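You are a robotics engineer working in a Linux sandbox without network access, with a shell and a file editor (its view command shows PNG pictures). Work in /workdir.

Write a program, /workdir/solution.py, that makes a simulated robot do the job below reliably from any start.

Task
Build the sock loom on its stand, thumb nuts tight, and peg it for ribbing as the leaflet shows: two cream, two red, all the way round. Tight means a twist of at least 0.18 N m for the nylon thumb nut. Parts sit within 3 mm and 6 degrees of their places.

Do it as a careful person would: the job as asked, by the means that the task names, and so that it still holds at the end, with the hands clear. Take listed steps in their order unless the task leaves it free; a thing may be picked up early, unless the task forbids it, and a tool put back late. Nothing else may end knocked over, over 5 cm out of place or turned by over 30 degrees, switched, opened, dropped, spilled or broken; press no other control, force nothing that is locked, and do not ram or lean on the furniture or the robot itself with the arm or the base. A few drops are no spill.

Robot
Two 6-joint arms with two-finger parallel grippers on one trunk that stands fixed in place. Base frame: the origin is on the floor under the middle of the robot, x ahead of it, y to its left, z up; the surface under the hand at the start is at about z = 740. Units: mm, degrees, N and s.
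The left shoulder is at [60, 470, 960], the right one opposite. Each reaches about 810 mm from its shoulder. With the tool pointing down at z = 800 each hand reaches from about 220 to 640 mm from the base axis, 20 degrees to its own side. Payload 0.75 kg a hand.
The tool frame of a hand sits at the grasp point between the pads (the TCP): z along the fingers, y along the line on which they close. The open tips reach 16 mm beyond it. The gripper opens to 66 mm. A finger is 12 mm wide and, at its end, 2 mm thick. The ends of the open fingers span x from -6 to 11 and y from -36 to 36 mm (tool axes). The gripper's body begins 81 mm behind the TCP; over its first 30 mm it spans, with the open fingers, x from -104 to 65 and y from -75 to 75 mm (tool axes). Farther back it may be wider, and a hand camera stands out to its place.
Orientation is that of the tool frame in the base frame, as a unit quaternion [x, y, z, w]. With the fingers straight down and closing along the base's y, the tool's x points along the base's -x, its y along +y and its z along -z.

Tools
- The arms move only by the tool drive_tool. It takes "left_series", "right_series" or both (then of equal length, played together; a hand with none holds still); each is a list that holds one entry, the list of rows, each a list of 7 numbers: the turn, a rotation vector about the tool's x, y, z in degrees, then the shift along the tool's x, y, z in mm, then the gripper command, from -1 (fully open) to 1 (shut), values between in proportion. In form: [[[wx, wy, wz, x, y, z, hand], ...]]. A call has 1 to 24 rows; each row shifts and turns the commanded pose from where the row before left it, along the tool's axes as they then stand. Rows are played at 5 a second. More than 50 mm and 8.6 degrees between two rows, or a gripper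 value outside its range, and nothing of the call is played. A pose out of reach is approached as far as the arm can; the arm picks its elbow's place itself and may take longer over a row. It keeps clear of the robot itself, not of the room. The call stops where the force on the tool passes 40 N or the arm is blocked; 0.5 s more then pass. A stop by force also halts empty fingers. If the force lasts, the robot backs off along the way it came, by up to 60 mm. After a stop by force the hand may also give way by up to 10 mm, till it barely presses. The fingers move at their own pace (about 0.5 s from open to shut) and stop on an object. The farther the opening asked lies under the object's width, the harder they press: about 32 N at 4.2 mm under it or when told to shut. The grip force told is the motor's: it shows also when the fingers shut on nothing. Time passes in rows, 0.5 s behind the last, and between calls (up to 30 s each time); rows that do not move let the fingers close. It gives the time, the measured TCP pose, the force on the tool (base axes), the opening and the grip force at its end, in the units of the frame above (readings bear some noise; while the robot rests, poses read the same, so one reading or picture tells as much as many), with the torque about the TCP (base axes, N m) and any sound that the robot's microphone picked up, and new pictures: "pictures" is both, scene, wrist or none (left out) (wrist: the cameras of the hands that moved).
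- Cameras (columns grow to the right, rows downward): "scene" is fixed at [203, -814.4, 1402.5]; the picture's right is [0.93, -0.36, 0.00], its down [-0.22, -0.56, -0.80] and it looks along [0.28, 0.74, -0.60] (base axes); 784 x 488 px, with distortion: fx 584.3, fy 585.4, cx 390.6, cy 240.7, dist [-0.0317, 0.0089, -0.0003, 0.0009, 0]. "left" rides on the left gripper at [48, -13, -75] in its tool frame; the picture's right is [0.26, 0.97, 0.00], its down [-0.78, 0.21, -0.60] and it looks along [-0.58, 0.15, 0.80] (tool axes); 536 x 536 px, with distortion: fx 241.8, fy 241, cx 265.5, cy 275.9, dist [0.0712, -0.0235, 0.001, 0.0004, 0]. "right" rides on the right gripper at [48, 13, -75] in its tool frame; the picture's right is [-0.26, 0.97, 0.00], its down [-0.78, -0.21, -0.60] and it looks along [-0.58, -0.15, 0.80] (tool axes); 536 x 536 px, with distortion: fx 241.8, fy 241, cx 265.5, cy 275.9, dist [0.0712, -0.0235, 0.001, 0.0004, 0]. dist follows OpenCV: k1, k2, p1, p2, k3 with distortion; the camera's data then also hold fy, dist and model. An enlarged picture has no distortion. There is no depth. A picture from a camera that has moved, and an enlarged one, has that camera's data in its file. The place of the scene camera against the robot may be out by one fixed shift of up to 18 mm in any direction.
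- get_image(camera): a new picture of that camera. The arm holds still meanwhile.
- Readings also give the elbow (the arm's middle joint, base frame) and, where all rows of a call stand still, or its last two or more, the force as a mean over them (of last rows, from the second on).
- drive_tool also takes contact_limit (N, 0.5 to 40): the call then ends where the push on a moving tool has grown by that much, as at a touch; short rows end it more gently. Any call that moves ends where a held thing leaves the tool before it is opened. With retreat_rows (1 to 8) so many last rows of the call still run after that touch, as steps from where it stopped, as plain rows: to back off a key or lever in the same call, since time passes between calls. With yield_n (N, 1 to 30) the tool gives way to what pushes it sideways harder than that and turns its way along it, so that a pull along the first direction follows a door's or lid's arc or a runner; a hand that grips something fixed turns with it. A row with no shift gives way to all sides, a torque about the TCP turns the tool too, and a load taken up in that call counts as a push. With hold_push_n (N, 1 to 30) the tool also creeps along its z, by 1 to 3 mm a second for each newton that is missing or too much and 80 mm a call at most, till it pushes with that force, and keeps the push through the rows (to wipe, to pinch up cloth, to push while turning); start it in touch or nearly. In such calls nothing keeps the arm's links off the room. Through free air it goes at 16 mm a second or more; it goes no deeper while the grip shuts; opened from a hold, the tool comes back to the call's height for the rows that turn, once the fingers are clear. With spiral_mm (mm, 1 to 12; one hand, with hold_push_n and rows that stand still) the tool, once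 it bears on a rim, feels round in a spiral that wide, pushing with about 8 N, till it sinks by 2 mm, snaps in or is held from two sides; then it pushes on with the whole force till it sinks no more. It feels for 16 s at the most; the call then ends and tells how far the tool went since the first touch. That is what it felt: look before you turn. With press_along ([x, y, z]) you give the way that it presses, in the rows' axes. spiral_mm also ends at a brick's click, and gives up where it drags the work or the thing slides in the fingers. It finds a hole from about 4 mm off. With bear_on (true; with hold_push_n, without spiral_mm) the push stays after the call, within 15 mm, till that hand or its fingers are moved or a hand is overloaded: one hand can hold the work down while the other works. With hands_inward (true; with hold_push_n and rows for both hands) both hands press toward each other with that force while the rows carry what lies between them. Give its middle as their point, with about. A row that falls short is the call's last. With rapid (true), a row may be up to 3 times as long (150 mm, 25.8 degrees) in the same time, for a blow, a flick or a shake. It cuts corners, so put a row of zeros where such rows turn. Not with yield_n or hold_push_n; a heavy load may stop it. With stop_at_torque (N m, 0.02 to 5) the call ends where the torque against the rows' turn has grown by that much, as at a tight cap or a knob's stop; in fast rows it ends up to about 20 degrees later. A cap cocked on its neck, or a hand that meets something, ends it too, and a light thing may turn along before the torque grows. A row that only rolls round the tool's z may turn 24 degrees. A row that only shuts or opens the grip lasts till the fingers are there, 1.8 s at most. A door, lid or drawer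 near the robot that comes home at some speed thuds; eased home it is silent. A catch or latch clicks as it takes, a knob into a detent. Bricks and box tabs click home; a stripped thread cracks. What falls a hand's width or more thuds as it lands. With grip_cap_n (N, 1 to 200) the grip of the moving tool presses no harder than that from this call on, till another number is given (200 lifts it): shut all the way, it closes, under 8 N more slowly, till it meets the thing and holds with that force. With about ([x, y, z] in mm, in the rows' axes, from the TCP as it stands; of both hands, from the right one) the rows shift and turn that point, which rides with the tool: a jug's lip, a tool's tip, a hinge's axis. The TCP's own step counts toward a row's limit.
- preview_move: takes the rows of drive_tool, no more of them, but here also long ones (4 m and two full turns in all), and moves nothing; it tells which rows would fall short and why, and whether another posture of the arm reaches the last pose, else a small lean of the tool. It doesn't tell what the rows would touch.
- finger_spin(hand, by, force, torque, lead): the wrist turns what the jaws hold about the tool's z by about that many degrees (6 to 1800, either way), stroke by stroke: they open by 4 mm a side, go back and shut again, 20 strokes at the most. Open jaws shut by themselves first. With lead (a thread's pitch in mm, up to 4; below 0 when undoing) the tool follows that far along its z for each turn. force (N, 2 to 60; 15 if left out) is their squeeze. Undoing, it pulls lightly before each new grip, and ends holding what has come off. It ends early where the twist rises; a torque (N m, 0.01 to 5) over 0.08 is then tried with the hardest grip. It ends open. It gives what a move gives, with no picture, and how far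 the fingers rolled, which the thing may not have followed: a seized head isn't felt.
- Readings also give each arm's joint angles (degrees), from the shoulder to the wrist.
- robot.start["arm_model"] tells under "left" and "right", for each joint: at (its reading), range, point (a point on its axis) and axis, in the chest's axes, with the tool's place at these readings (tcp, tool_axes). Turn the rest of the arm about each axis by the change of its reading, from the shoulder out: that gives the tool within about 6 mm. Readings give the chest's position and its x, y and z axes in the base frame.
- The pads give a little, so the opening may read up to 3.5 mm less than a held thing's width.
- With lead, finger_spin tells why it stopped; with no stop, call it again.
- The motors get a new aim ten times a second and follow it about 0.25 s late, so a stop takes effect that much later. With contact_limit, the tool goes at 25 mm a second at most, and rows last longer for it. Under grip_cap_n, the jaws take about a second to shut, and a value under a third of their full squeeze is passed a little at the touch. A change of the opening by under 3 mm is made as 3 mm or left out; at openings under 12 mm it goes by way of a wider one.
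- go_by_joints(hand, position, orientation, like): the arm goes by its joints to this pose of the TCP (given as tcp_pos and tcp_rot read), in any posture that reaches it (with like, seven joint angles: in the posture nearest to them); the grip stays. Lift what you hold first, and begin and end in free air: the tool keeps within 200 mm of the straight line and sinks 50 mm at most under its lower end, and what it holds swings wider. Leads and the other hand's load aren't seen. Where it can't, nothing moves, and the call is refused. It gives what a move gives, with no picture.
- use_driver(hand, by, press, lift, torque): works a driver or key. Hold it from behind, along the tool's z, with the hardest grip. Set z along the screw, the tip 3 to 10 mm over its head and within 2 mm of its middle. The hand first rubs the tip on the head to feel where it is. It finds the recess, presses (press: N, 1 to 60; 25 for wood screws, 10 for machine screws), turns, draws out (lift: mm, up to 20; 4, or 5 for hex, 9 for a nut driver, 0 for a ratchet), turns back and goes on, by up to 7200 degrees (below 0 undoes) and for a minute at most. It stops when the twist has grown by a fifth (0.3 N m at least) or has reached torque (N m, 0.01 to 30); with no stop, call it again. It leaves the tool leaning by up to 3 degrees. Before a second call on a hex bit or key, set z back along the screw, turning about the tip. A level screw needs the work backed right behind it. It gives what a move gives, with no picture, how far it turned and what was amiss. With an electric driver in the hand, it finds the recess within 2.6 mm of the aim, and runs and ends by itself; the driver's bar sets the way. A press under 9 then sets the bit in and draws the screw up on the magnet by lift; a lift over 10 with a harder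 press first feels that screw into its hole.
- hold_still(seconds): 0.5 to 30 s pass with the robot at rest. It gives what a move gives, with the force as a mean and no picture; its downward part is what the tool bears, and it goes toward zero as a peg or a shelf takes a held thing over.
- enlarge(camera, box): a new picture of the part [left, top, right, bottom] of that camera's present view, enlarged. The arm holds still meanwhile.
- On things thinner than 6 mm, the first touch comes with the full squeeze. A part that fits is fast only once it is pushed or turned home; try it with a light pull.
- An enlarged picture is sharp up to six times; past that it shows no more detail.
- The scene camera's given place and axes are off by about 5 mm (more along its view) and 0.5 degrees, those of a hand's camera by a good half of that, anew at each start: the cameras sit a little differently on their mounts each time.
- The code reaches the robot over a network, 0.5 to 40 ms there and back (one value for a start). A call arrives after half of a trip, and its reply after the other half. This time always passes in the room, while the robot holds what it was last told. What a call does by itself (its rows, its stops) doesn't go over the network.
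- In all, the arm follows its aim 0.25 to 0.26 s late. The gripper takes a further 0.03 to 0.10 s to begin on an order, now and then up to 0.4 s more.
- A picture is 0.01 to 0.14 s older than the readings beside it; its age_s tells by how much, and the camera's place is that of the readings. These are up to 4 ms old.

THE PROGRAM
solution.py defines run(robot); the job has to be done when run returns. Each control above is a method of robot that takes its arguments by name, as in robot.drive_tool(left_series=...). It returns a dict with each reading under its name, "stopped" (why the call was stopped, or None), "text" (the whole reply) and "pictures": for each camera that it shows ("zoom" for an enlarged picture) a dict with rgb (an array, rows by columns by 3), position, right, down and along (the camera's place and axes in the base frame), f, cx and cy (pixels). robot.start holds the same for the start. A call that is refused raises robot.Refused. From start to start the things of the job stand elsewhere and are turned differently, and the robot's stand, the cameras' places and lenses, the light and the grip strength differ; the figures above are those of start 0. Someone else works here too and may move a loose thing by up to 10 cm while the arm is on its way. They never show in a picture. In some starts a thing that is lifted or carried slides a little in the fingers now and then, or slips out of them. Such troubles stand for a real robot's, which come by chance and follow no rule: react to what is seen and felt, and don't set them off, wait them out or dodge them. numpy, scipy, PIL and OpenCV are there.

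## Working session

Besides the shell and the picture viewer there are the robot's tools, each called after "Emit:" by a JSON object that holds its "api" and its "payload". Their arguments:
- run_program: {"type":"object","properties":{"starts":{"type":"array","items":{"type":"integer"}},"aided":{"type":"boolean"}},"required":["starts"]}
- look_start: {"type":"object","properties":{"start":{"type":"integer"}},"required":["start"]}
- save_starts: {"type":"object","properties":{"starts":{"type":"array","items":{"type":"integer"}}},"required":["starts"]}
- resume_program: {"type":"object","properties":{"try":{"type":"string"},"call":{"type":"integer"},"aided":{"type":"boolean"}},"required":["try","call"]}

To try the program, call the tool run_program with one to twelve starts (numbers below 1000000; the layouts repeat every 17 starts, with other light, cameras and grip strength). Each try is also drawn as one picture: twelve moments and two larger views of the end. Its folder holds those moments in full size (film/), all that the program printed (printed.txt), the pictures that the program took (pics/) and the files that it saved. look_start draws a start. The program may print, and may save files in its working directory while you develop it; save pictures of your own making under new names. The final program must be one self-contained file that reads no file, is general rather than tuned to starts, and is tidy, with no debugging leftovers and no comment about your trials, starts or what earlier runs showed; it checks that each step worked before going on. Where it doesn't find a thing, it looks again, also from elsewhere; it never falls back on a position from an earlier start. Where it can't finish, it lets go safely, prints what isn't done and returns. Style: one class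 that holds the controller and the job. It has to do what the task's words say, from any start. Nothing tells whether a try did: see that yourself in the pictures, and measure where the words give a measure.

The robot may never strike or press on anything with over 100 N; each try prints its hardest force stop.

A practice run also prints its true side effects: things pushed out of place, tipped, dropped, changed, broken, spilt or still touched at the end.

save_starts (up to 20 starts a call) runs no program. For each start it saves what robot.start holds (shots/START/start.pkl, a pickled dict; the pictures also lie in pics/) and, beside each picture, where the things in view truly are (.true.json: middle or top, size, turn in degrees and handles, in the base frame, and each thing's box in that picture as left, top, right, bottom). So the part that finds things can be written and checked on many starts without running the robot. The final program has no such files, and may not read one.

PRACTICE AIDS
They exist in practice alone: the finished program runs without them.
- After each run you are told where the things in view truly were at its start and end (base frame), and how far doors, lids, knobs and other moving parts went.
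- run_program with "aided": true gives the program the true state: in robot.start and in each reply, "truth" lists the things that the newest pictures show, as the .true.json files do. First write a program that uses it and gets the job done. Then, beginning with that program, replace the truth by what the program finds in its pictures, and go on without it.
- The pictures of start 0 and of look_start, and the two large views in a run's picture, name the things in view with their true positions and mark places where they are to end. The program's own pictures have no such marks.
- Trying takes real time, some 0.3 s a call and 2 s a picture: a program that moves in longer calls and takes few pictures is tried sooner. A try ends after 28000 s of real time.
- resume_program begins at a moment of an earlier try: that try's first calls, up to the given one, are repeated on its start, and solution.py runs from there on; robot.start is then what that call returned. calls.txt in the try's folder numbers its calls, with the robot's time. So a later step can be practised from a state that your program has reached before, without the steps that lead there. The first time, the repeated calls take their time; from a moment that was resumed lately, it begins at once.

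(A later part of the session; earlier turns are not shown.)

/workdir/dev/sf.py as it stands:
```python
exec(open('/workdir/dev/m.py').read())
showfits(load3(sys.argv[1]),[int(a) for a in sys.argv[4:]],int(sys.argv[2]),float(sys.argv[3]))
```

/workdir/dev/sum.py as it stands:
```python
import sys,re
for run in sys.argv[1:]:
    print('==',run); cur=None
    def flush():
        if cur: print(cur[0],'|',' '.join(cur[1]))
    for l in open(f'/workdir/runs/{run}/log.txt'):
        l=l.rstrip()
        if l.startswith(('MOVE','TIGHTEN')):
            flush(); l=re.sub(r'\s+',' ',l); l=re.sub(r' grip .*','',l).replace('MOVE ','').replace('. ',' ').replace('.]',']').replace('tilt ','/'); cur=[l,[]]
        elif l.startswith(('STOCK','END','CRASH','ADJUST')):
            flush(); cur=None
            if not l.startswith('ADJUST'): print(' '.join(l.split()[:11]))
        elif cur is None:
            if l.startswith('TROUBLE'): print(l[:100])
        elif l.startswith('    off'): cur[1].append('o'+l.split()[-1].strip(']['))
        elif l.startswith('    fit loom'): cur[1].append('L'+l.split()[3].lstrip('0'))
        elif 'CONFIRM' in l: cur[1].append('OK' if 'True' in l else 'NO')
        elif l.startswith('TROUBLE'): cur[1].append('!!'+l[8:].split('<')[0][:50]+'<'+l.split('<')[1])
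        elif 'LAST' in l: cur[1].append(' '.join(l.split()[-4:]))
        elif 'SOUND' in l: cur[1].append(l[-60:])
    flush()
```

Emit:
{"api": "run_program", "payload": {"starts": [34,35,38,39,42,45,50]}}

```text
start 34: the program ran to its end; ended at 1851 s after 1335 calls; force stops 0; side effects: none; picture: runs/023_start34/film.png
truly, at the start (base frame, mm): loom cross bar middle [337.0, 250.0, 768.0], turned 179.0 degrees; loom cross bar middle [539.0, 195.0, 768.0], turned -26.0 degrees; loom rail middle [565.0, -305.0, 759.0], turned -90.0 degrees; loom rail middle [625.0, -305.0, 759.0], turned -90.0 degrees; knit peg middle [419.0, -282.0, 775.0], turned -128.0 degrees; knit peg middle [524.0, -344.0, 775.0], turned 154.0 degrees; purl peg middle [674.0, -375.0, 775.0], turned 180.0 degrees; purl peg middle [459.0, -442.0, 775.0], turned 81.0 degrees; knit peg middle [520.0, -191.0, 775.0], turned -63.0 degrees; knit peg middle [520.0, -452.0, 775.0], turned 54.0 degrees; purl peg middle [525.0, -397.0, 775.0], turned -128.0 degrees; purl peg middle [564.0, -448.0, 775.0], turned 131.0 degrees; knit peg middle [529.0, -268.0, 775.0], turned -111.0 degrees; knit peg middle [660.0, -176.0, 775.0], turned 178.0 degrees; purl peg middle [520.0, -305.0, 775.0], turned -61.0 degrees; purl peg middle [673.0, -211.0, 775.0], turned 171.0 degrees
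truly, at the end (base frame, mm): loom cross bar middle [480.0, 39.0, 786.0], turned 90.0 degrees; loom cross bar middle [480.0, -101.0, 786.0], turned -90.0 degrees; loom rail middle [445.0, -31.0, 787.0], turned 90.0 degrees; loom rail middle [516.0, -32.0, 787.0], turned -90.0 degrees; knit peg middle [445.0, -19.0, 809.0], turned -107.0 degrees; knit peg middle [445.0, 5.0, 809.0], turned -136.0 degrees; purl peg middle [492.0, 26.0, 808.0], turned -140.0 degrees; purl peg middle [444.0, -43.0, 809.0], turned 142.0 degrees; knit peg middle [516.0, -19.0, 809.0], turned -51.0 degrees; knit peg middle [492.0, -89.0, 808.0], turned 94.0 degrees; purl peg middle [516.0, -68.0, 809.0], turned -78.0 degrees; purl peg middle [468.0, 27.0, 808.0], turned 162.0 degrees; knit peg middle [468.0, -89.0, 808.0], turned -130.0 degrees; knit peg middle [516.0, 5.0, 809.0], turned -132.0 degrees; purl peg middle [516.0, -44.0, 809.0], turned -11.0 degrees; purl peg middle [444.0, -67.0, 809.0], turned -98.0 degrees
The loom is built and pegged.

start 35: the program ran to its end; ended at 1986 s after 1432 calls; force stops 0; side effects: none; picture: runs/023_start35/film.png
truly, at the start (base frame, mm): loom cross bar middle [450.0, 260.0, 768.0], turned -90.0 degrees; loom cross bar middle [367.0, 360.0, 768.0], turned 90.0 degrees; loom rail middle [515.0, -205.0, 759.0], turned -90.0 degrees; loom rail middle [575.0, -205.0, 759.0], turned -90.0 degrees; knit peg middle [396.0, -115.0, 781.0], turned -90.0 degrees; knit peg middle [366.0, -294.0, 775.0], turned 161.0 degrees; purl peg middle [610.0, -251.0, 775.0], turned 56.0 degrees; purl peg middle [442.0, -349.0, 775.0], turned -35.0 degrees; knit peg middle [386.0, -390.0, 766.0], turned 79.0 degrees; knit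 peg middle [619.0, -292.0, 775.0], turned -121.0 degrees; purl peg middle [510.0, -349.0, 775.0], turned -57.0 degrees; purl peg middle [382.0, -338.0, 775.0], turned -123.0 degrees; knit peg middle [465.0, -181.0, 775.0], turned 76.0 degrees; knit peg middle [463.0, -231.0, 775.0], turned -19.0 degrees; purl peg middle [467.0, -136.0, 775.0], turned 148.0 degrees; purl peg middle [367.0, -252.0, 775.0], turned -90.0 degrees
truly, at the end (base frame, mm): loom cross bar middle [432.0, 0.0, 786.0], turned -90.0 degrees; loom cross bar middle [432.0, 140.0, 786.0], turned 90.0 degrees; loom rail middle [468.0, 70.0, 787.0], turned -90.0 degrees; loom rail middle [396.0, 69.0, 787.0], turned -90.0 degrees; knit peg middle [468.0, 82.0, 809.0], turned -69.0 degrees; knit peg middle [420.0, 13.0, 808.0], turned 152.0 degrees; purl peg middle [469.0, 34.0, 809.0], turned 106.0 degrees; purl peg middle [444.0, 128.0, 808.0], turned -155.0 degrees; knit peg middle [395.0, 106.0, 809.0], turned 10.0 degrees; knit peg middle [444.0, 13.0, 808.0], turned -91.0 degrees; purl peg middle [395.0, 58.0, 809.0], turned -6.0 degrees; purl peg middle [420.0, 128.0, 808.0], turned 118.0 degrees; knit peg middle [396.0, 82.0, 809.0], turned 98.0 degrees; knit peg middle [468.0, 106.0, 809.0], turned -7.0 degrees; purl peg middle [468.0, 58.0, 809.0], turned 179.0 degrees; purl peg middle [396.0, 33.0, 809.0], turned -69.0 degrees
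Trouble: stopped in row 6 (right hand): the held thing left the tool; the commanded pose is now the measured one
Trouble: the peg is not where it was
The loom is built and pegged.

start 38: the program ran to its end; ended at 2120 s after 1509 calls; force stops 0; side effects: none; picture: runs/023_start38/film.png
truly, at the start (base frame, mm): loom cross bar middle [550.0, 236.0, 768.0], turned 84.0 degrees; loom cross bar middle [370.0, 243.0, 768.0], turned -86.0 degrees; loom rail middle [515.0, -205.0, 759.0], turned -90.0 degrees; loom rail middle [575.0, -205.0, 759.0], turned -90.0 degrees; knit peg middle [355.0, -74.0, 755.0], turned -136.0 degrees; knit peg middle [475.0, -182.0, 775.0], turned -13.0 degrees; purl peg middle [484.0, -349.0, 775.0], turned -12.0 degrees; purl peg middle [368.0, -138.0, 775.0], turned 32.0 degrees; knit peg middle [609.0, -120.0, 775.0], turned 124.0 degrees; knit peg middle [478.0, -258.0, 775.0], turned 170.0 degrees; purl peg middle [435.0, -341.0, 775.0], turned -123.0 degrees; purl peg middle [411.0, -378.0, 775.0], turned -165.0 degrees; knit peg middle [618.0, -228.0, 775.0], turned -99.0 degrees; knit peg middle [376.0, -359.0, 775.0], turned 55.0 degrees; purl peg middle [466.0, -132.0, 775.0], turned -49.0 degrees; purl peg middle [480.0, -313.0, 775.0], turned -125.0 degrees
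truly, at the end (base frame, mm): loom cross bar middle [434.0, 137.0, 786.0], turned 88.0 degrees; loom cross bar middle [430.0, -3.0, 786.0], turned -92.0 degrees; loom rail middle [468.0, 66.0, 787.0], turned -92.0 degrees; loom rail middle [396.0, 68.0, 787.0], turned 88.0 degrees; knit peg middle [397.0, 103.0, 809.0], turned -65.0 degrees; knit peg middle [396.0, 80.0, 809.0], turned 15.0 degrees; purl peg middle [446.0, 125.0, 808.0], turned -126.0 degrees; purl peg middle [467.0, 30.0, 809.0], turned 39.0 degrees; knit peg middle [469.0, 77.0, 809.0], turned 149.0 degrees; knit peg middle [419.0, 10.0, 808.0], turned 158.0 degrees; purl peg middle [421.0, 125.0, 808.0], turned 34.0 degrees; purl peg middle [395.0, 32.0, 809.0], turned -77.0 degrees; knit peg middle [442.0, 9.0, 808.0], turned -71.0 degrees; knit peg middle [469.0, 101.0, 809.0], turned 74.0 degrees; purl peg middle [467.0, 54.0, 809.0], turned -22.0 degrees; purl peg middle [396.0, 56.0, 809.0], turned -77.0 degrees
Trouble: the cross bar is not where it was
Trouble: no peg is to be seen
The loom is built and pegged.

start 39: the program ran to its end; ended at 1875 s after 1355 calls; force stops 0; side effects: none; picture: runs/023_start39/film.png
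truly, at the start (base frame, mm): loom cross bar middle [453.0, 195.0, 768.0], turned -102.0 degrees; loom cross bar middle [571.0, 333.0, 768.0], turned -57.0 degrees; loom rail middle [515.0, -255.0, 759.0], turned -90.0 degrees; loom rail middle [575.0, -255.0, 759.0], turned -90.0 degrees; knit peg middle [657.0, -284.0, 746.0], turned 90.0 degrees; knit peg middle [369.0, -146.0, 775.0], turned -176.0 degrees; purl peg middle [611.0, -227.0, 775.0], turned 53.0 degrees; purl peg middle [614.0, -321.0, 775.0], turned 117.0 degrees; knit peg middle [367.0, -189.0, 775.0], turned -71.0 degrees; knit peg middle [475.0, -329.0, 775.0], turned -48.0 degrees; purl peg middle [472.0, -173.0, 775.0], turned -62.0 degrees; purl peg middle [424.0, -403.0, 775.0], turned 99.0 degrees; knit peg middle [421.0, -444.0, 766.0], turned 75.0 degrees; knit peg middle [441.0, -132.0, 775.0], turned -15.0 degrees; purl peg middle [407.0, -129.0, 775.0], turned 169.0 degrees; purl peg middle [366.0, -273.0, 775.0], turned 65.0 degrees
truly, at the end (base frame, mm): loom cross bar middle [434.0, 83.0, 786.0], turned 88.0 degrees; loom cross bar middle [428.0, -57.0, 786.0], turned -92.0 degrees; loom rail middle [467.0, 11.0, 787.0], turned 88.0 degrees; loom rail middle [395.0, 14.0, 787.0], turned -92.0 degrees; knit peg middle [397.0, 50.0, 809.0], turned 46.0 degrees; knit peg middle [469.0, 48.0, 809.0], turned -158.0 degrees; purl peg middle [394.0, -21.0, 809.0], turned 131.0 degrees; purl peg middle [422.0, 72.0, 808.0], turned 125.0 degrees; knit peg middle [395.0, 26.0, 809.0], turned -54.0 degrees; knit peg middle [440.0, -46.0, 808.0], turned -20.0 degrees; purl peg middle [446.0, 71.0, 808.0], turned -54.0 degrees; purl peg middle [394.0, 2.0, 809.0], turned 159.0 degrees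; knit peg middle [417.0, -45.0, 808.0], turned 73.0 degrees; knit peg middle [468.0, 24.0, 809.0], turned 31.0 degrees; purl peg middle [466.0, -1.0, 809.0], turned -164.0 degrees; purl peg middle [466.0, -24.0, 809.0], turned 103.0 degrees
Trouble: the peg is not in its seat
Trouble: no peg can be brought to its seat
The loom is built and pegged.

start 42: the program ran to its end; ended at 1901 s after 1377 calls; force stops 0; side effects: none; picture: runs/023_start42/film.png
truly, at the start (base frame, mm): loom cross bar middle [411.0, 287.0, 768.0], turned -96.0 degrees; loom cross bar middle [450.0, 395.0, 768.0], turned -90.0 degrees; loom rail middle [515.0, -155.0, 759.0], turned -90.0 degrees; loom rail middle [575.0, -155.0, 759.0], turned -90.0 degrees; knit peg middle [612.0, -205.0, 775.0], turned -91.0 degrees; knit peg middle [612.0, -146.0, 775.0], turned -27.0 degrees; purl peg middle [471.0, -120.0, 775.0], turned 106.0 degrees; purl peg middle [371.0, -166.0, 775.0], turned 91.0 degrees; knit peg middle [340.0, -213.0, 755.0], turned 83.0 degrees; knit peg middle [476.0, -213.0, 775.0], turned -25.0 degrees; purl peg middle [456.0, -321.0, 775.0], turned -172.0 degrees; purl peg middle [396.0, -137.0, 781.0], turned -178.0 degrees; knit peg middle [407.0, -27.0, 775.0], turned 101.0 degrees; knit peg middle [381.0, -356.0, 746.0], turned 168.0 degrees; purl peg middle [477.0, -283.0, 775.0], turned -46.0 degrees; purl peg middle [420.0, -286.0, 775.0], turned 157.0 degrees
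truly, at the end (base frame, mm): loom cross bar middle [436.0, 50.0, 786.0], turned -90.0 degrees; loom cross bar middle [435.0, 190.0, 786.0], turned 90.0 degrees; loom rail middle [471.0, 120.0, 787.0], turned 90.0 degrees; loom rail middle [399.0, 120.0, 787.0], turned -90.0 degrees; knit peg middle [424.0, 62.0, 808.0], turned -101.0 degrees; purl peg middle [472.0, 85.0, 809.0], turned 127.0 degrees; purl peg middle [399.0, 108.0, 809.0], turned -32.0 degrees; knit peg middle [399.0, 155.0, 809.0], turned 83.0 degrees; knit peg middle [472.0, 132.0, 809.0], turned 122.0 degrees; knit peg middle [399.0, 132.0, 809.0], turned -25.0 degrees; purl peg middle [423.0, 177.0, 808.0], turned 65.0 degrees; purl peg middle [400.0, 83.0, 809.0], turned 51.0 degrees; nylon thumb nut middle [399.0, 196.0, 805.0], turned 31.0 degrees; nylon thumb nut middle [400.0, 44.0, 805.0], turned -39.0 degrees; nylon thumb nut middle [472.0, 44.0, 805.0], turned -118.0 degrees; nylon thumb nut middle [471.0, 196.0, 805.0], turned 84.0 degrees
The loom is built and pegged.

start 45: the program ran to its end; ended at 1984 s after 1445 calls; force stops 0; side effects: none; picture: runs/023_start45/film.png
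truly, at the start (base frame, mm): loom cross bar middle [566.0, 208.0, 768.0], turned -168.0 degrees; loom cross bar middle [430.0, 237.0, 768.0], turned -83.0 degrees; loom rail middle [515.0, -305.0, 759.0], turned -90.0 degrees; loom rail middle [586.0, -199.0, 759.0], turned -107.0 degrees; knit peg middle [343.0, -343.0, 755.0], turned -91.0 degrees; knit peg middle [368.0, -391.0, 775.0], turned 95.0 degrees; purl peg middle [371.0, -469.0, 775.0], turned 47.0 degrees; purl peg middle [342.0, -262.0, 755.0], turned 98.0 degrees; knit peg middle [365.0, -435.0, 775.0], turned -109.0 degrees; knit peg middle [476.0, -217.0, 775.0], turned -68.0 degrees; purl peg middle [593.0, -378.0, 775.0], turned -103.0 degrees; purl peg middle [601.0, -333.0, 775.0], turned 75.0 degrees; knit peg middle [462.0, -311.0, 775.0], turned -118.0 degrees; knit peg middle [438.0, -456.0, 775.0], turned 144.0 degrees; purl peg middle [402.0, -177.0, 775.0], turned -107.0 degrees; purl peg middle [472.0, -401.0, 775.0], turned -106.0 degrees
truly, at the end (base frame, mm): loom cross bar middle [435.0, -98.0, 786.0], turned -90.0 degrees; loom cross bar middle [435.0, 42.0, 786.0], turned 90.0 degrees; loom rail middle [399.0, -28.0, 787.0], turned -90.0 degrees; loom rail middle [471.0, -28.0, 787.0], turned -90.0 degrees; knit peg middle [398.0, 8.0, 809.0], turned -40.0 degrees; knit peg middle [399.0, -15.0, 809.0], turned 134.0 degrees; purl peg middle [447.0, 30.0, 808.0], turned 87.0 degrees; purl peg middle [399.0, -64.0, 809.0], turned 128.0 degrees; knit peg middle [423.0, -86.0, 808.0], turned -119.0 degrees; knit peg middle [471.0, 8.0, 809.0], turned -17.0 degrees; purl peg middle [423.0, 30.0, 808.0], turned -93.0 degrees; purl peg middle [399.0, -39.0, 809.0], turned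 155.0 degrees; knit peg middle [471.0, -16.0, 809.0], turned -88.0 degrees; knit peg middle [447.0, -86.0, 808.0], turned -165.0 degrees; purl peg middle [472.0, -40.0, 809.0], turned -77.0 degrees; purl peg middle [472.0, -64.0, 809.0], turned -45.0 degrees
Trouble: the thumb nut is not where it was
Trouble: no thumb nut is to be seen
The loom is built and pegged.

start 50: the program ran to its end; ended at 1966 s after 1392 calls; force stops 0; side effects: none; picture: runs/023_start50/film.png
truly, at the start (base frame, mm): loom cross bar middle [463.0, 80.0, 768.0], turned 95.0 degrees; loom cross bar middle [340.0, 177.0, 768.0], turned 76.0 degrees; loom rail middle [465.0, -355.0, 759.0], turned -90.0 degrees; loom rail middle [522.0, -244.0, 759.0], turned 81.0 degrees; knit peg middle [555.0, -427.0, 775.0], turned 11.0 degrees; knit peg middle [320.0, -293.0, 775.0], turned 81.0 degrees; purl peg middle [428.0, -337.0, 775.0], turned -24.0 degrees; purl peg middle [331.0, -492.0, 775.0], turned 167.0 degrees; knit peg middle [414.0, -301.0, 775.0], turned 34.0 degrees; knit peg middle [363.0, -523.0, 775.0], turned 122.0 degrees; purl peg middle [435.0, -557.0, 746.0], turned 10.0 degrees; purl peg middle [419.0, -243.0, 775.0], turned 80.0 degrees; knit peg middle [428.0, -380.0, 775.0], turned 74.0 degrees; knit peg middle [378.0, -491.0, 775.0], turned -175.0 degrees; purl peg middle [445.0, -490.0, 775.0], turned -1.0 degrees; purl peg middle [420.0, -442.0, 775.0], turned -107.0 degrees
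truly, at the end (base frame, mm): loom cross bar middle [369.0, -165.0, 786.0], turned -96.0 degrees; loom cross bar middle [382.0, -26.0, 786.0], turned 84.0 degrees; loom rail middle [340.0, -93.0, 787.0], turned -96.0 degrees; loom rail middle [412.0, -99.0, 787.0], turned 85.0 degrees; knit peg middle [413.0, -87.0, 809.0], turned 56.0 degrees; knit peg middle [341.0, -80.0, 809.0], turned 106.0 degrees; purl peg middle [409.0, -134.0, 809.0], turned -149.0 degrees; purl peg middle [394.0, -39.0, 808.0], turned -98.0 degrees; knit peg middle [343.0, -57.0, 809.0], turned 88.0 degrees; knit peg middle [382.0, -154.0, 808.0], turned -173.0 degrees; purl peg middle [336.0, -128.0, 809.0], turned -80.0 degrees; purl peg middle [369.0, -37.0, 808.0], turned 57.0 degrees; knit peg middle [415.0, -63.0, 809.0], turned 139.0 degrees; knit peg middle [358.0, -152.0, 808.0], turned -178.0 degrees; purl peg middle [410.0, -111.0, 809.0], turned 84.0 degrees; purl peg middle [339.0, -105.0, 809.0], turned -32.0 degrees
Trouble: stopped in row 3 (right hand): the held thing left the tool; the commanded pose is now the measured one
The loom is built and pegged.
```

```bash
cd /workdir; cp solution.py out/solution_023.py; grep -h END runs/023_start*/log.txt; python3 dev/sum.py 023_start34 023_start35 023_start38 | sed 's/ L[.0-9]*\/[0-9]*//g' | cut -c1-170
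```

```text
END n=1335 t=1851 real=3456 cpu=143 {'go_by_joints': [28.0, 45.0], 'drive_tool': [1100.0, 2957.0], 'enlarge': [207.0, 239.0]} []
END n=1432 t=1986 real=3719 cpu=226 {'go_by_joints': [29.0, 41.0], 'drive_tool': [1130.0, 3087.0], 'enlarge': [273.0, 298.0]} []
END n=1509 t=2120 real=3847 cpu=210 {'go_by_joints': [31.0, 46.0], 'drive_tool': [1194.0, 3239.0], 'enlarge': [284.0, 294.0]} []
END n=1355 t=1875 real=3359 cpu=215 {'go_by_joints': [28.0, 40.0], 'drive_tool': [1058.0, 2764.0], 'enlarge': [269.0, 287.0]} []
END n=1377 t=1901 real=3453 cpu=128 {'go_by_joints': [32.0, 48.0], 'drive_tool': [1131.0, 2986.0], 'enlarge': [214.0, 234.0]} []
END n=1445 t=1984 real=3479 cpu=205 {'go_by_joints': [32.0, 44.0], 'drive_tool': [1135.0, 2893.0], 'enlarge': [278.0, 281.0]} []
END n=1392 t=1966 real=3465 cpu=188 {'go_by_joints': [32.0, 43.0], 'drive_tool': [1114.0, 2903.0], 'enlarge': [246.0, 273.0]} []
== 023_start34
STOCK n=86 t=112 cpu=83 .. .. .... ...... ...... stan(486,-24,748) 1.0
n=86 t=112 cros(332,253,750) -> seat [484 46 766] left 10.4 /15 15 | o1.3 o1.2 OK
n=108 t=172 cros(535,202,750) -> rest [357 120 748] left 22.6 /0 0 | 
n=123 t=194 cros(357,120,748) -> seat [486 -93 766] right 13.5 /30 30 | o1.9 o OK
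n=150 t=235 rail(630,-296,749) -> seat [521 -24 776] right 16.1 /30 30 | o27.8 o24.9 o0.3 OK
n=178 t=274 rail(570,-297,749) -> seat [449 -25 777] right 16.4 /1 0 | o21.2 o1.2 OK
n=201 t=306 thum(616,406,748) -> seat [520 51 796] left 10.2 /15 15 | o7.3 OK
TIGHTEN n=226 t=343 [520 52 795] | OK 24 10 48 55
n=423 t=598 thum(352,367,748) -> rest [352 40 747] left 17.2 /0 0 | 
n=438 t=622 thum(352,40,747) -> seat [519 -98 795] right 9.1 /15 15 | o5.9 o8.2 OK
TIGHTEN n=467 t=665 [518 -98 798] | OK 17 23 43 45
n=649 t=906 thum(556,360,748) -> seat [444 52 797] left 8.7 /1 0 | o6.3 OK
TIGHTEN n=675 t=942 [443 52 796] | OK 13 25 41 50
n=829 t=1158 thum(621,337,748) -> seat [447 -99 796] left 17.3 /44 45 | o OK
TIGHTEN n=853 t=1192 [ 445 -101 796] | OK 20 27 46 48
n=1009 t=1411 peg(523,-184,748) -> seat [518 -13 782] right 10.5 /30 30 | o7.8 o-1.5 OK
n=1031 t=1441 peg(664,-167,748) -> seat [514 10 784] right 14.9 /31 30 | o7.8 o0.4 OK
n=1053 t=1471 peg(528,-445,748) -> seat [493 -83 782] right 8.7 /15 15 | o10.2 o0.9 OK
n=1075 t=1503 peg(533,-261,748) -> seat [469 -83 781] right 8.5 /0 0 | o7.8 o-0.5 OK
n=1095 t=1529 peg(424,-277,748) -> seat [445 -15 780] right 8.7 /15 15 | o7.9 o-0. OK
n=1117 t=1560 peg(529,-337,748) -> seat [444 9 782] right 10.6 /15 15 | o13.9 o10.3 o1.4 o1.3 o1.3 OK
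n=1146 t=1599 pegR(525,-298,748) -> seat [517 -36 780] right 11.1 /15 15 | o8.4 o-0.1 OK
n=1166 t=1627 pegR(532,-390,748) -> seat [516 -61 782] right 9.9 /15 15 | o10.3 o OK
n=1188 t=1658 pegR(681,-366,748) -> seat [491 32 782] right 11.6 /31 30 | o10.3 o OK
n=1210 t=1687 pegR(572,-441,748) -> seat [467 32 781] right 12.1 /30 30 | o11.1 o10.7 o10.3 o-0.2 OK
n=1238 t=1726 pegR(468,-437,748) -> seat [444 -39 782] right 9.3 /16 15 | o8.1 o-1.2 OK
n=1259 t=1755 pegR(677,-202,748) -> seat [445 -62 782] right 13.5 /31 30 | o7.2 o0.4 OK
STOCK n=1334 t=1827 cpu=23 xx xx TTTT xxxxxx xxxxxx stan(480,-26,748) 0.9
END n=1335 t=1851 real=3456 cpu=143 {'go_by_joints': [28.0, 45.0], 'drive_tool': [1100.0, 2957.0],
== 023_start35
STOCK n=86 t=111 cpu=83 .. .. .... ...... ...... stan(437,71,748) 0.3
n=86 t=111 cros(367,361,750) -> seat [437 141 766] left 8.6 /0 0 | o1.1 o1.1 OK
n=109 t=172 cros(451,261,750) -> seat [438 1 766] left 10.0 /15 15 | o0.8 o0.3 OK
n=134 t=203 rail(519,-203,749) -> seat [474 72 776] right 19.0 /45 45 | o22.6 o0.5 OK
n=158 t=239 rail(579,-203,748) -> seat [402 72 777] right 17.4 /30 30 | !!stopped in row 6 (right hand): the held thing left< play 
STOCK n=222 t=296 cpu=37 xx x. .... ...... ...... stan(437,72,749) 0.3
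n=222 t=296 rail(579,-203,748) -> seat [401 72 777] right 16.4 /30 30 | o23.3 o-0.1 OK
n=244 t=355 thum(347,469,748) -> seat [473 149 797] left 8.3 /0 0 | o6.7 OK
TIGHTEN n=267 t=388 [473 148 797] | OK 32 36 41 46
n=432 t=611 thum(471,435,748) -> seat [474 -4 798] left 11.0 /14 15 | o6.2 OK
TIGHTEN n=455 t=643 [474 -4 797] | OK 15 24 44 54
n=665 t=922 thum(579,463,748) -> seat [400 147 797] left 8.4 /1 0 | o7.1 OK
TIGHTEN n=687 t=952 [400 147 797] | OK 21 12 48 45
n=845 t=1172 thum(533,496,748) -> seat [401 -5 797] left 9.2 /15 15 | o6.7 OK
TIGHTEN n=866 t=1203 [401 -5 797] | OK 18 35 40 50
n=1026 t=1427 peg(399,-114,756) -> seat [470 84 782] left 10.8 /30 30 | o13.1 o8.9 o1.3 o0.5 OK
n=1055 t=1467 peg(752,355,895) -> seat [470 108 783] left 15.6 /45 45 | !!the peg is not where it was < approach 
STOCK n=1113 t=1514 cpu=49 xx xx TTTT x..... ...... stan(434,71,748) 0.8
n=1113 t=1514 peg(466,-229,748) -> rest [ 399 -114 755] right 21.5 /0 0 | o o-0.8
n=1131 t=1568 peg(399,-113,755) -> seat [470 108 782] left 11.4 /30 30 | o7.7 o-0.3 OK
n=1153 t=1599 peg(623,-289,748) -> seat [447 14 782] right 8.8 /15 15 | o9.4 o-0.5 OK
n=1175 t=1630 peg(370,-292,748) -> seat [423 14 782] right 9.2 /15 15 | o7.9 o-0.7 OK
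n=1197 t=1659 peg(468,-179,748) -> seat [398 83 782] right 10.7 /30 30 | o10.7 o OK
n=1219 t=1688 peg(391,-389,739) -> seat [397 107 783] right 15.4 /30 30 | o8.8 o0.6 OK
n=1241 t=1720 pegR(470,-134,748) -> seat [470 60 783] right 11.2 /30 30 | o8.9 o-0.8 OK
n=1263 t=1749 pegR(614,-249,748) -> seat [471 36 782] right 12.8 /31 30 | o o-0.9 OK
n=1285 t=1778 pegR(447,-349,748) -> seat [446 129 782] right 17.2 /44 45 | o10.5 o0.7 OK
n=1308 t=1810 pegR(387,-337,748) -> seat [421 129 781] right 20.7 /44 45 | o9.9 o-0.9 OK
n=1336 t=1855 pegR(515,-348,748) -> seat [397 58 783] right 10.0 /15 15 | o8.1 o-0.2 OK
n=1358 t=1885 pegR(371,-251,748) -> seat [398 35 782] right 11.3 /15 15 | o10.4 o OK
STOCK n=1431 t=1956 cpu=27 xx xx TTTT xxxxxx xxxxxx stan(434,71,748) 0.8
END n=1432 t=1986 real=3719 cpu=226 {'go_by_joints': [29.0, 41.0], 'drive_tool': [1130.0, 3087.0],
== 023_start38
STOCK n=86 t=110 cpu=69 .. .. .... ...... ...... stan(436,68,749) -0.4
n=86 t=110 cros(552,233,750) -> seat [437 138 767] left 8.5 /0 0 | o o0.5 OK
n=111 t=173 cros(372,242,750) -> seat [435 -2 767] left 10.2 /15 15 | !!the cross bar is not where it was < approach 
STOCK n=169 t=216 cpu=32 x. .. .... ...... ...... stan(436,68,749) -0.4
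n=169 t=216 cros(431,231,750) -> seat [436 -2 767] left 10.0 /15 15 | o1.5 o0.7 OK
n=192 t=277 rail(514,-207,748) -> rest [308 0 749] right 19.8 /0 0 | 
n=208 t=305 rail(308,0,749) -> seat [472 68 777] left 9.2 /0 0 | o25.5 o2.3 o-0.3 OK
n=234 t=340 rail(575,-208,747) -> rest [309 0 748] right 20.3 /15 15 | 
n=254 t=375 rail(309,0,748) -> seat [401 67 776] left 8.6 /0 0 | o24.8 o-0.6 OK
n=277 t=407 thum(404,444,749) -> seat [473 144 798] left 8.3 /1 0 | o6.9 OK
TIGHTEN n=299 t=438 [474 143 797] | OK 14 22 40 45
n=456 t=660 thum(592,483,749) -> seat [472 -8 797] left 11.3 /30 30 | o7.1 OK
TIGHTEN n=478 t=693 [473 -9 797] | OK 20 24 43 51
n=681 t=963 thum(603,408,749) -> seat [400 143 797] left 8.3 /1 0 | o5.2 OK
TIGHTEN n=704 t=997 [400 143 799] | OK 26 18 28 40
n=862 t=1218 thum(331,424,749) -> seat [396 -9 799] left 10.5 /15 15 | o6.6 OK
TIGHTEN n=885 t=1251 [395 -9 798] | OK 10 15 53 51
n=1055 t=1482 peg(609,-123,749) -> seat [470 75 784] right 11.5 /30 30 | o9.1 o1.3 o0.7 OK
n=1076 t=1511 peg(374,-360,749) -> rest [ 396 -116 755] right 21.7 /0 0 | o o-0.2
n=1098 t=1543 peg(396,-115,755) -> seat [471 100 784] left 11.5 /30 30 | o9.6 o-0.2 OK
n=1120 t=1576 peg(617,-231,749) -> seat [444 6 781] right 8.7 /15 15 | o10.8 o-0.3 OK
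n=1142 t=1607 peg(477,-260,749) -> seat [419 8 782] right 9.2 /15 15 | o11.6 o9.7 o0.8 OK
n=1167 t=1639 peg(474,-184,749) -> seat [398 79 782] right 10.7 /30 30 | o11.1 o11.4 o10.9 o-0.3 OK !!no peg is to be seen < choose 
STOCK n=1251 t=1722 cpu=33 xx xx TTTT xxx.xx ...... stan(432,65,750) -2.1
n=1251 t=1722 peg(374,-93,754)L88 -> rest [ 304 -189 755] right 41.2 /2 2 | 
n=1265 t=1774 peg(304,-189,755)L88 -> seat [397 103 784] left 18.1 /43 45 | o9.2 o-0.1 OK
n=1288 t=1812 pegR(466,-134,749) -> seat [469 51 784] right 10.8 /30 30 | o o-0.4 OK
n=1314 t=1848 pegR(368,-139,749) -> seat [468 27 783] right 13.5 /30 30 | o8.3 o-0.3 OK
n=1334 t=1875 pegR(483,-352,749) -> seat [447 123 782] right 17.0 /45 45 | o12.8 o11.7 o13.1 o12.9 o9.3 o0.4 OK
n=1383 t=1939 pegR(434,-343,749) -> seat [423 124 783] right 20.8 /45 45 | o o-0.1 OK
n=1410 t=1982 pegR(479,-315,749) -> seat [397 55 783] right 9.5 /15 15 | o8.9 o-1.4 OK
n=1432 t=2012 pegR(409,-380,749) -> seat [396 30 785] right 10.0 /15 15 | o8.3 o OK
STOCK n=1508 t=2087 cpu=29 xx xx TTTT xxxxxx xxxxxx stan(433,65,750) -2.1
END n=1509 t=2120 real=3847 cpu=210 {'go_by_joints': [31.0, 46.0], 'drive_tool': [1194.0, 3239.0],
```

View /workdir/runs/023_start50/film.png

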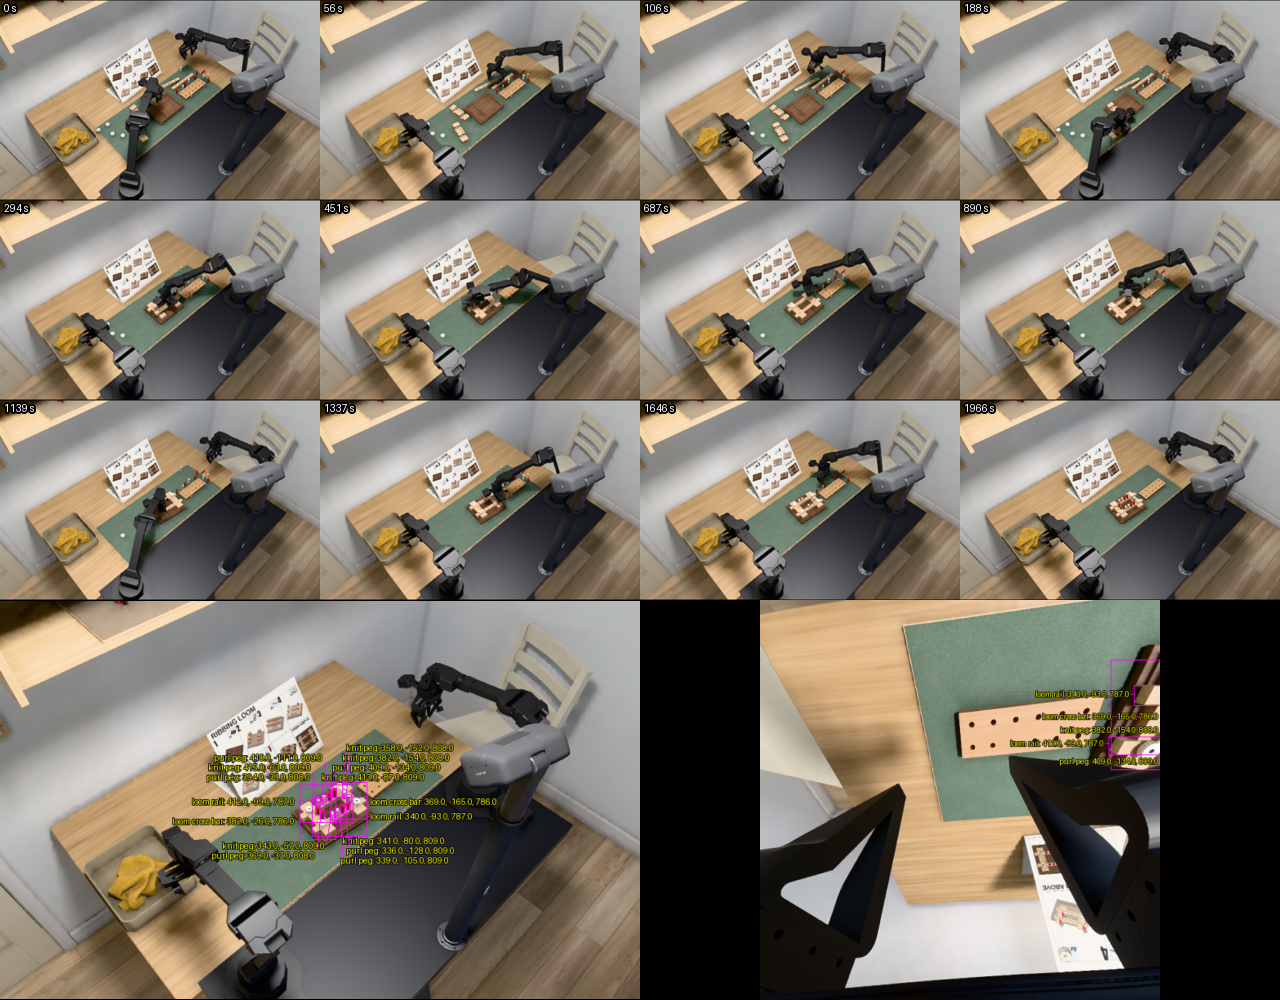

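```bash
cd /workdir && python3 dev/sum.py 023_start39 023_start42 023_start45 023_start50 | sed 's/ L[.0-9]*\/[0-9]*//g' | grep -vE "\| (o[-.0-9]* ){1,3}OK$" | cut -c1-190; grep -E "fit loom|MOVE|TIGHT" runs/023_start50/log.txt | awk '{l=$0; gsub(/[\[\]]/," "); if ($1!="fit") last=l; else if ($5*$5+$6*$6>4|| $10*$10>0.5) print l, "  <<", substr(last,1,70)}'
```

```text
== 023_start39
STOCK n=86 t=107 cpu=51 .. .. .... ...... ...... stan(436,21,749) 0.0
n=86 t=107 cros(454,196,749) -> seat [436 91 767] left 9.3 /0 0 | o3. o2.7 o2.5 o OK
TIGHTEN n=205 t=308 [473 96 798] | OK 15 21 47 46
TIGHTEN n=382 t=548 [472 -56 797] | OK 18 22 41 47
TIGHTEN n=564 t=796 [400 97 797] | OK 25 32 35 43
TIGHTEN n=745 t=1041 [398 -56 798] | OK 24 26 50 57
n=995 t=1384 peg(368,-188,749) -> seat [396 26 784] right 8.7 /15 15 | o10.2 o-0.1 !!the peg is not in its seat < confirm 
STOCK n=1070 t=1454 cpu=39 xx xx TTTT xxx.xx ...... stan(431,13,749) -2.5
TROUBLE no peg can be brought to its seat < choose < choose < work < work < build < run < <module>
STOCK n=1123 t=1523 cpu=44 xx xx TTTT xxx.xx ...... stan(431,13,749) -2.6
n=1123 t=1523 peg(632,-279,745)L90 -> rest [ 303 -109 754] right 47.5 /30 32 | 
n=1255 t=1749 pegR(426,-404,749) -> seat [395 3 783] right 8.9 /15 15 | o7.1 o1.6 o1.6 o1.3 OK
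STOCK n=1354 t=1850 cpu=22 xx xx TTTT xxxxxx xxxxxx stan(431,13,749) -2.4
END n=1355 t=1875 real=3359 cpu=215 {'go_by_joints': [28.0, 40.0], 'drive_tool': [1058.0, 2764.0],
== 023_start42
STOCK n=86 t=111 cpu=68 .. .. .... ...... ...... stan(430,122,749) 0.5
n=86 t=111 cros(442,397,750) -> seat [429 192 767] left 9.3 /0 0 | o o3.7 o3.5 o1.4 OK
n=133 t=207 rail(513,-152,749) -> rest [302 0 749] right 18.1 /1 0 | 
n=175 t=271 rail(573,-152,749) -> rest [302 160 751] right 25.2 /30 30 | 
TIGHTEN n=234 t=358 [466 198 797] | OK 16 24 40 46
TIGHTEN n=414 t=599 [468 45 797] | OK 16 31 37 42
TIGHTEN n=616 t=862 [395 196 798] | OK 24 33 36 41
TIGHTEN n=797 t=1107 [396 44 797] | OK 9 19 41 41
n=971 t=1340 peg(474,-211,748) -> rest [393 -63 756] right 19.8 /0 0 | o6.8 o-0.6
n=1069 t=1472 peg(385,-330,745)L90 -> rest [ 303 -189 754] right 29.4 /0 2 | 
n=1106 t=1530 peg(364,-211,754)L88 -> rest [ 302 -189 755] right 31.3 /2 2 | 
n=1223 t=1702 pegR(475,-281,748) -> rest [392 -64 755] right 20.2 /0 0 | o12. o8.3 o-0.3
n=1299 t=1807 pegR(418,-284,748) -> seat [394 85 782] right 14.4 /30 30 | o7.6 o o2.1 o1.9 OK
STOCK n=1376 t=1879 cpu=21 xx xx TTTT xxxxxx xxxxxx stan(430,121,749) 0.6
END n=1377 t=1901 real=3453 cpu=128 {'go_by_joints': [32.0, 48.0], 'drive_tool': [1131.0, 2986.0],
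== 023_start45
STOCK n=86 t=108 cpu=51 .. .. .... ...... ...... stan(431,-27,748) 0.1
n=111 t=173 cros(561,211,749) -> rest [304 120 748] left 21.1 /0 0 | 
TIGHTEN n=237 t=340 [468 48 796] | OK 11 22 45 54
n=408 t=569 thum(455,327,748) -> rest [303 40 749] left 16.4 /1 0 | 
n=424 t=595 thum(303,40,749) -> seat [ 467 -104 797] right 8.3 /0 0 | !!the thumb nut is not where it was < approach 
STOCK n=484 t=645 cpu=30 xx xx T... ...... ...... stan(432,-28,748) 0.2
n=484 t=645 thum(563,369,748) -> rest [304 -40 748] left 16.3 /0 0 | 
TIGHTEN n=524 t=735 [ 468 -104 797] | OK 21 8 49 54
TIGHTEN n=709 t=983 [396 48 796] | OK 29 34 36 44 !!no thumb nut is to be seen < choose 
STOCK n=918 t=1234 cpu=40 xx xx TTT. ...... ...... stan(430,-27,749) 0.3
TIGHTEN n=940 t=1293 [ 395 -103 798] | OK 11 21 39 47
n=1177 t=1615 peg(365,-389,748) -> seat [395 -14 783] right 8.5 /0 0 | o9.3 o1.8 o1.8 o1.4 OK
n=1201 t=1646 peg(366,-342,754)L88 -> rest [ 302 -189 754] right 32.4 /2 2 | 
n=1352 t=1858 pegR(365,-260,754)L88 -> rest [ 302 -189 754] right 34.7 /2 2 | 
STOCK n=1444 t=1958 cpu=23 xx xx TTTT xxxxxx xxxxxx stan(431,-26,748) 0.3
END n=1445 t=1984 real=3479 cpu=205 {'go_by_joints': [32.0, 44.0], 'drive_tool': [1135.0, 2893.0],
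== 023_start50
STOCK n=86 t=110 cpu=51 .. .. .... ...... ...... stan(389,-78,749) 0.3
n=109 t=170 cros(466,83,749) -> rest [260 80 748] left 18.4 /0 0 | 
n=170 t=256 rail(471,-353,748) -> rest [260 -40 749] right 20.5 /0 0 | 
TIGHTEN n=230 t=336 [425 -2 798] | OK 13 18 41 42
n=414 t=591 thum(547,368,749) -> rest [258 0 749] left 16.5 /1 0 | 
TIGHTEN n=454 t=653 [ 425 -153 797] | OK 27 15 40 43
TIGHTEN n=610 t=873 [ 423 -157 795] | !!stopped in row 3 (right hand): the held thing left< play  52 44 36 31
STOCK n=681 t=937 cpu=49 xx xx Tx.. ...... ...... stan(380,-90,748) -5.6
TIGHTEN n=681 t=937 [ 409 -168 796] | OK LAST right 46 46
TIGHTEN n=719 t=1022 [352 -11 797] | OK 17 31 37 43
TIGHTEN n=901 t=1271 [ 337 -162 798] | OK 29 33 40 55
n=1299 t=1825 pegR(438,-529,745)L90 -> rest [ 251 -149 755] right 34.7 /0 2 | 
STOCK n=1391 t=1934 cpu=29 xx xx TTTT xxxxxx xxxxxx stan(380,-94,749) -5.2
END n=1392 t=1966 real=3465 cpu=188 {'go_by_joints': [32.0, 43.0], 'drive_tool': [1114.0, 2903.0],
    fit loom v414 0.75/309 [-2.2 -0.4 -1.7  0.2 -0.3 -0.1]   << TIGHTEN n=230 t=336 [425.  -2. 798.]
    fit loom v610 0.72/397 [-0.  -2.8 -2.4  0.5 -0.7 -0.8]   << TIGHTEN n=454 t=653 [ 425. -153.  797.]
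    fit loom v1060 0.70/370 [ 0.3 -2.4 -0.3  0.5 -0.9  1.1]   << TIGHTEN n=901 t=1271 [ 337. -162.  798.]
```

```bash
cd /workdir && awk '/TIGHTEN n=454/,/MOVE n=6[89]/' runs/023_start50/log.txt | grep -vE "v[0-9]+\+" | cut -c1-170 | head -90
```

```text
TIGHTEN n=454 t=653 [ 425. -153.  797.]
  anchor 455 right [ 0.   1.3  0.4  0.2 -0.1  0. ] None
    fit thumb nut v459 0.96/73 [-0.5 -1.6  2.6  0.2  0.   0. ]
  477 stroke z=5.8 15 12 15 15 15 15 15 17 12 6 15 14 18
    fit thumb nut v478 0.96/76 [-0.5 -0.5 -0.2  0.1 -0.  -0. ]
  496 stroke z=4.8 15 17 13 14 11 15 15 12 13 14 17 6 7
    fit thumb nut v497 0.96/73 [ 0.1 -0.5  0.1 -0.  -0.  -0. ]
  515 stroke z=4.1 14 18 17 16 18 12 6 10 13 8 12 10 16
    fit thumb nut v516 0.96/74 [-0.5 -0.2 -0.1  0.1 -0.  -0. ]
  534 stroke z=3.2 20 16 16 18 12 13 16 9 11 8 6 11 8
    fit thumb nut v535 0.90/70 [-0.7 -0.6  0.   0.1 -0.1 -0. ]
  553 stroke z=2.5 12 17 16 18 14 15 15 9 8 11 19 3 13
    fit thumb nut v554 1.00/79 [-0.7 -0.8 -0.1  0.2 -0.1 -0. ]
  572 stroke z=1.6 21 13 15 18 14 18 13 16 8 17 8 16 9
    fit thumb nut v573 0.95/74 [ 0.1 -0.1  0.3  0.1  0.1 -0. ]
  591 stroke z=1.1 14 7 18 18 12 10 16 14 7 15 13 15 20
    fit thumb nut v592 0.91/70 [ 0.4  0.7 -0.2  0.   0.  -0. ]
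    fit loom v610 0.72/397 [-0.  -2.8 -2.4  0.5 -0.7 -0.8]
    fit thumb nut v610 0.93/71 [-0.2  0.9  3.8 -0.5 -0.2  0. ]
  CONFIRM True
  LAST right 16 16 13 15 15 14 14 27 15 40 43
TIGHTEN n=610 t=873 [ 423. -157.  795.]
  anchor 611 right [-0.   1.2  0.5  0.1 -0.1 -0.1] None
    fit thumb nut v615 0.96/73 [-1.1 -0.7 -0.6  0.1  0.1 -0. ]
TROUBLE stopped in row 3 (right hand): the held thing left the tool; the commanded pose is now the measured one < play < play < follow < swing < swing < tighten < tighten
STOP 627 t_elbow: [229.1, -329.0, 1171.9] | right joints allow a turn about the tool's z of: [180.0, -170.0] | chest position: [0.0, -0.0, 959.9] | chest axes: [[1.0, 0.0
  LAST right 52 36 39 30 24 52 44 36 31
  630 slide z=892.7 F [ 0. -1. -6.] w 11.0 [ 1.6  1.  10.4  0.8 -0.9 -0.3]
  anchor 631 right [ 0.1  1.2  0.6 -0.  -0.3 -0.3] None
STOCK n=681 t=937 cpu=49 xx xx Tx.. ...... ...... stan(380,-90,748) -5.6 peg (370,-353,750) 14 pegR(434,-335,749) pegR(452,-488,749) pegR(426,-440,749) pegR(438,-529,745)
TIGHTEN n=681 t=937 [ 409. -168.  796.]
    fit thumb nut v685 0.97/74 [-0.5 -1.6 -1.8  0.1  0.1 -0. ]
    fit loom v694 0.73/492 [-0.1 -1.1  2.2  0.9 -1.1 -0.4]
    fit thumb nut v694 0.99/75 [ 0.1 -0.6  1.3  0.4  0.3  0. ]
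  CONFIRM True
  LAST right 46 46
MOVE n=694 t=984 thum(542,298,749) -> seat [352. -12. 798.] left 8.4 tilt 1 0 grip [ 3. -1. 20.]
```

```bash
cd /workdir && awk '/MOVE n=995/,/MOVE n=1123/' runs/023_start39/log.txt | cut -c1-330 | tail -n +12 | grep -vE "fit (cross|rail|thumb).*\+"; python3 dev/sf.py 023_start39 3 0.7 1016 1017 2>&1 | tail -1
```

```text
  1006 slide z=854.9 F [1. 1. 4.] w 10.9 [ 1.8 -1.  -1.1 -0.4  0.1  0.1]
    fit held peg v1007 0.87/68 [ 0.1 -0.  -0.1  0.1  0.  -0. ]
    held 2 [-0.  -0.   0.1  0.   0.  -0. ]
    fit loom v1007 0.75/391 [ 0.6 -0.4  0.2 -0.2 -0.8 -0. ]
  1008 slide z=850.7 F [ 6.  9. -2.] w 10.9 [ 0.4 -1.5 -1.1 -0.3  0.4  0. ]
  1009 slide z=849.8 F [10. 13. -2.] w 10.9 [-1.3 -0.2 -2.  -0.2  0.1  0. ]
  1010 slide z=851.7 F [-0.  0. -4.] w 10.9 [ 0.5 -1.4 -0.1 -0.2 -0.   0.1]
  1011 slide z=844.0 F [0. 0. 4.] w 10.9 [-0.   0.1  2.2  0.2  0.   0.1]
    off [ 0.2 10.2]
  1012 slide z=833.7 F [-3. -4.  5.] w 10.9 [-0.2  0.2  3.9  0.2 -0.1  0. ]
    off [ 0.5 -0.1]
  1015 slide z=892.1 F [ 1.  0. -5.] w 21.9 [-0.4 -1.2 -1.7 -0.2 -0.1 -0.1]
    fit loom v1017 0.66/454 [ 0.3 -0.1  0.3 -0.2 -0.4 -0. ]
    fit peg v1017 0.55/44 [ 0.4 -0.1 -1.7 -1.1  1.   0. ]
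TROUBLE the peg is not in its seat < confirm < confirm < work < work < build < run < <module>
  1019 slide z=956.1 F [ 0.  0. -5.] w 66.0 [-0.4 -0.3 -0.3 -0.1  0.1 -0.1]
  anchor 1020 right [ 0.   1.3  0.7 -0.1 -0.2 -0. ] None
    fit loom v1023+ 0.67/3553 [ 0.5 -0.7 -0.  -0.2 -0.2  0. ]
    fit peg v1023+ 0.73/119 [ 0.6  0.5  0.8 -0.2  0.4  0. ]
    fit peg v1023+ 0.73/137 [ 0.7  0.3  0.7 -0.4  0.  -0. ]
    fit peg v1023+ 0.87/82 [ 0.1  0.   1.1 -0.5  0.  -0. ]
    fit peg v1023+ 0.25/35 [ 0.1  0.   2.4  1.7  1.  -0. ]
    fit peg v1023+ 0.71/67 [-0.4  0.   2.6  0.4  0.5 -0. ]
    fit peg v1023+ 0.77/73 [ 0.1  0.2  2.3  0.8 -0.2  0. ]
    fit peg v1023+ 0.28/52 [-0.1 -0.3  4.9  0.4 -0.1 -0. ]
    fit peg v1023+ 0.24/47 [-0.   0.2  3.2 -1.5  1.  -0. ]
    fit peg v1023+ 0.28/30 [ 0.2  0.1  2.8 -1.5  0.6 -0. ]
    fit peg v1023+ 0.22/36 [-0.1  0.3  5.  -2.3 -0.5  0. ]
    fit peg v1023+ 0.36/37 [-0.1 -0.3  3.7  0.6 -0.2 -0. ]
    fit peg v1023+ 0.28/26 [-0.1  0.   5.1  0.6  0.5  0. ]
STOCK n=1070 t=1454 cpu=39 xx xx TTTT xxx.xx ...... stan(431,13,749) -2.5 peg (416,-255,750) 7 pegR(367,-273,749) pegR(473,-172,749) pegR(613,-227,749) pegR(426,-403,749) pegR(616,-321,749) pegR(408,-128,749) peg(634,-278,745)L93
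TROUBLE no peg can be brought to its seat < choose < choose < work < work < build < run < <module>
  1072 slide z=1065.6 F [-7. -6. -5.] w 66.0 [-0.3 -0.9 -2.8 -0.3  0.2 -0.2]
  anchor 1073 right [-0.   1.4  0.3  0.   0.3 -0. ] None
    fit loom v1076+ 0.67/8766 [ 0.4 -0.1 -0.1 -0.2 -0.5 -0. ]
    fit peg v1076+ 0.83/420 [ 0.5  0.6  0.8 -0.2  0.1  0. ]
    fit peg v1076+ 0.82/399 [ 0.2  0.3  0.7 -0.1  0.2  0. ]
    fit peg v1076+ 0.74/350 [-0.6  0.1  0.7 -0.3  0.1  0. ]
    fit peg v1076+ 0.28/120 [-0.1 -0.1  4.8  0.2  0.7 -0. ]
    fit peg v1076+ 0.67/292 [-0.3 -0.2 -0.5 -0.7  0.5 -0. ]
    fit peg v1076+ 0.71/337 [-0.1  0.4  0.2 -0.1 -0.3  0. ]
    fit peg v1076+ 0.35/172 [-0.6  0.4  5.5  0.3  0.4 -0. ]
    fit peg v1076+ 0.26/124 [ 0.2  0.8  5.9  0.9 -2.4  0. ]
    fit peg v1076+ 0.28/117 [ 0.4 -0.1 -0.3 -0.1 -1.7 -0. ]
    fit peg v1076+ 0.22/88 [ 0.1  0.4  5.5  1.4 -0.1 -0. ]
    fit peg v1076+ 0.32/117 [ 0.  -0.   0.   0.3  0.1  0. ]
    fit peg v1076+ 0.30/141 [ 0.2 -0.5  6.8  0.6 -1.8 -0. ]
STOCK n=1123 t=1523 cpu=44 xx xx TTTT xxx.xx ...... stan(431,13,749) -2.6 peg (416,-255,750) 7 pegR(426,-404,749) pegR(408,-129,749) pegR(613,-227,749) pegR(473,-173,749) pegR(616,-321,749) pegR(367,-273,749) peg(632,-279,745)L90
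MOVE n=1123 t=1523 peg(632,-279,745)L90 -> rest [ 303. -109.  754.] right 47.5 tilt 30 32 grip [-9.  0. 21.]
IndexError: list index out of range
```

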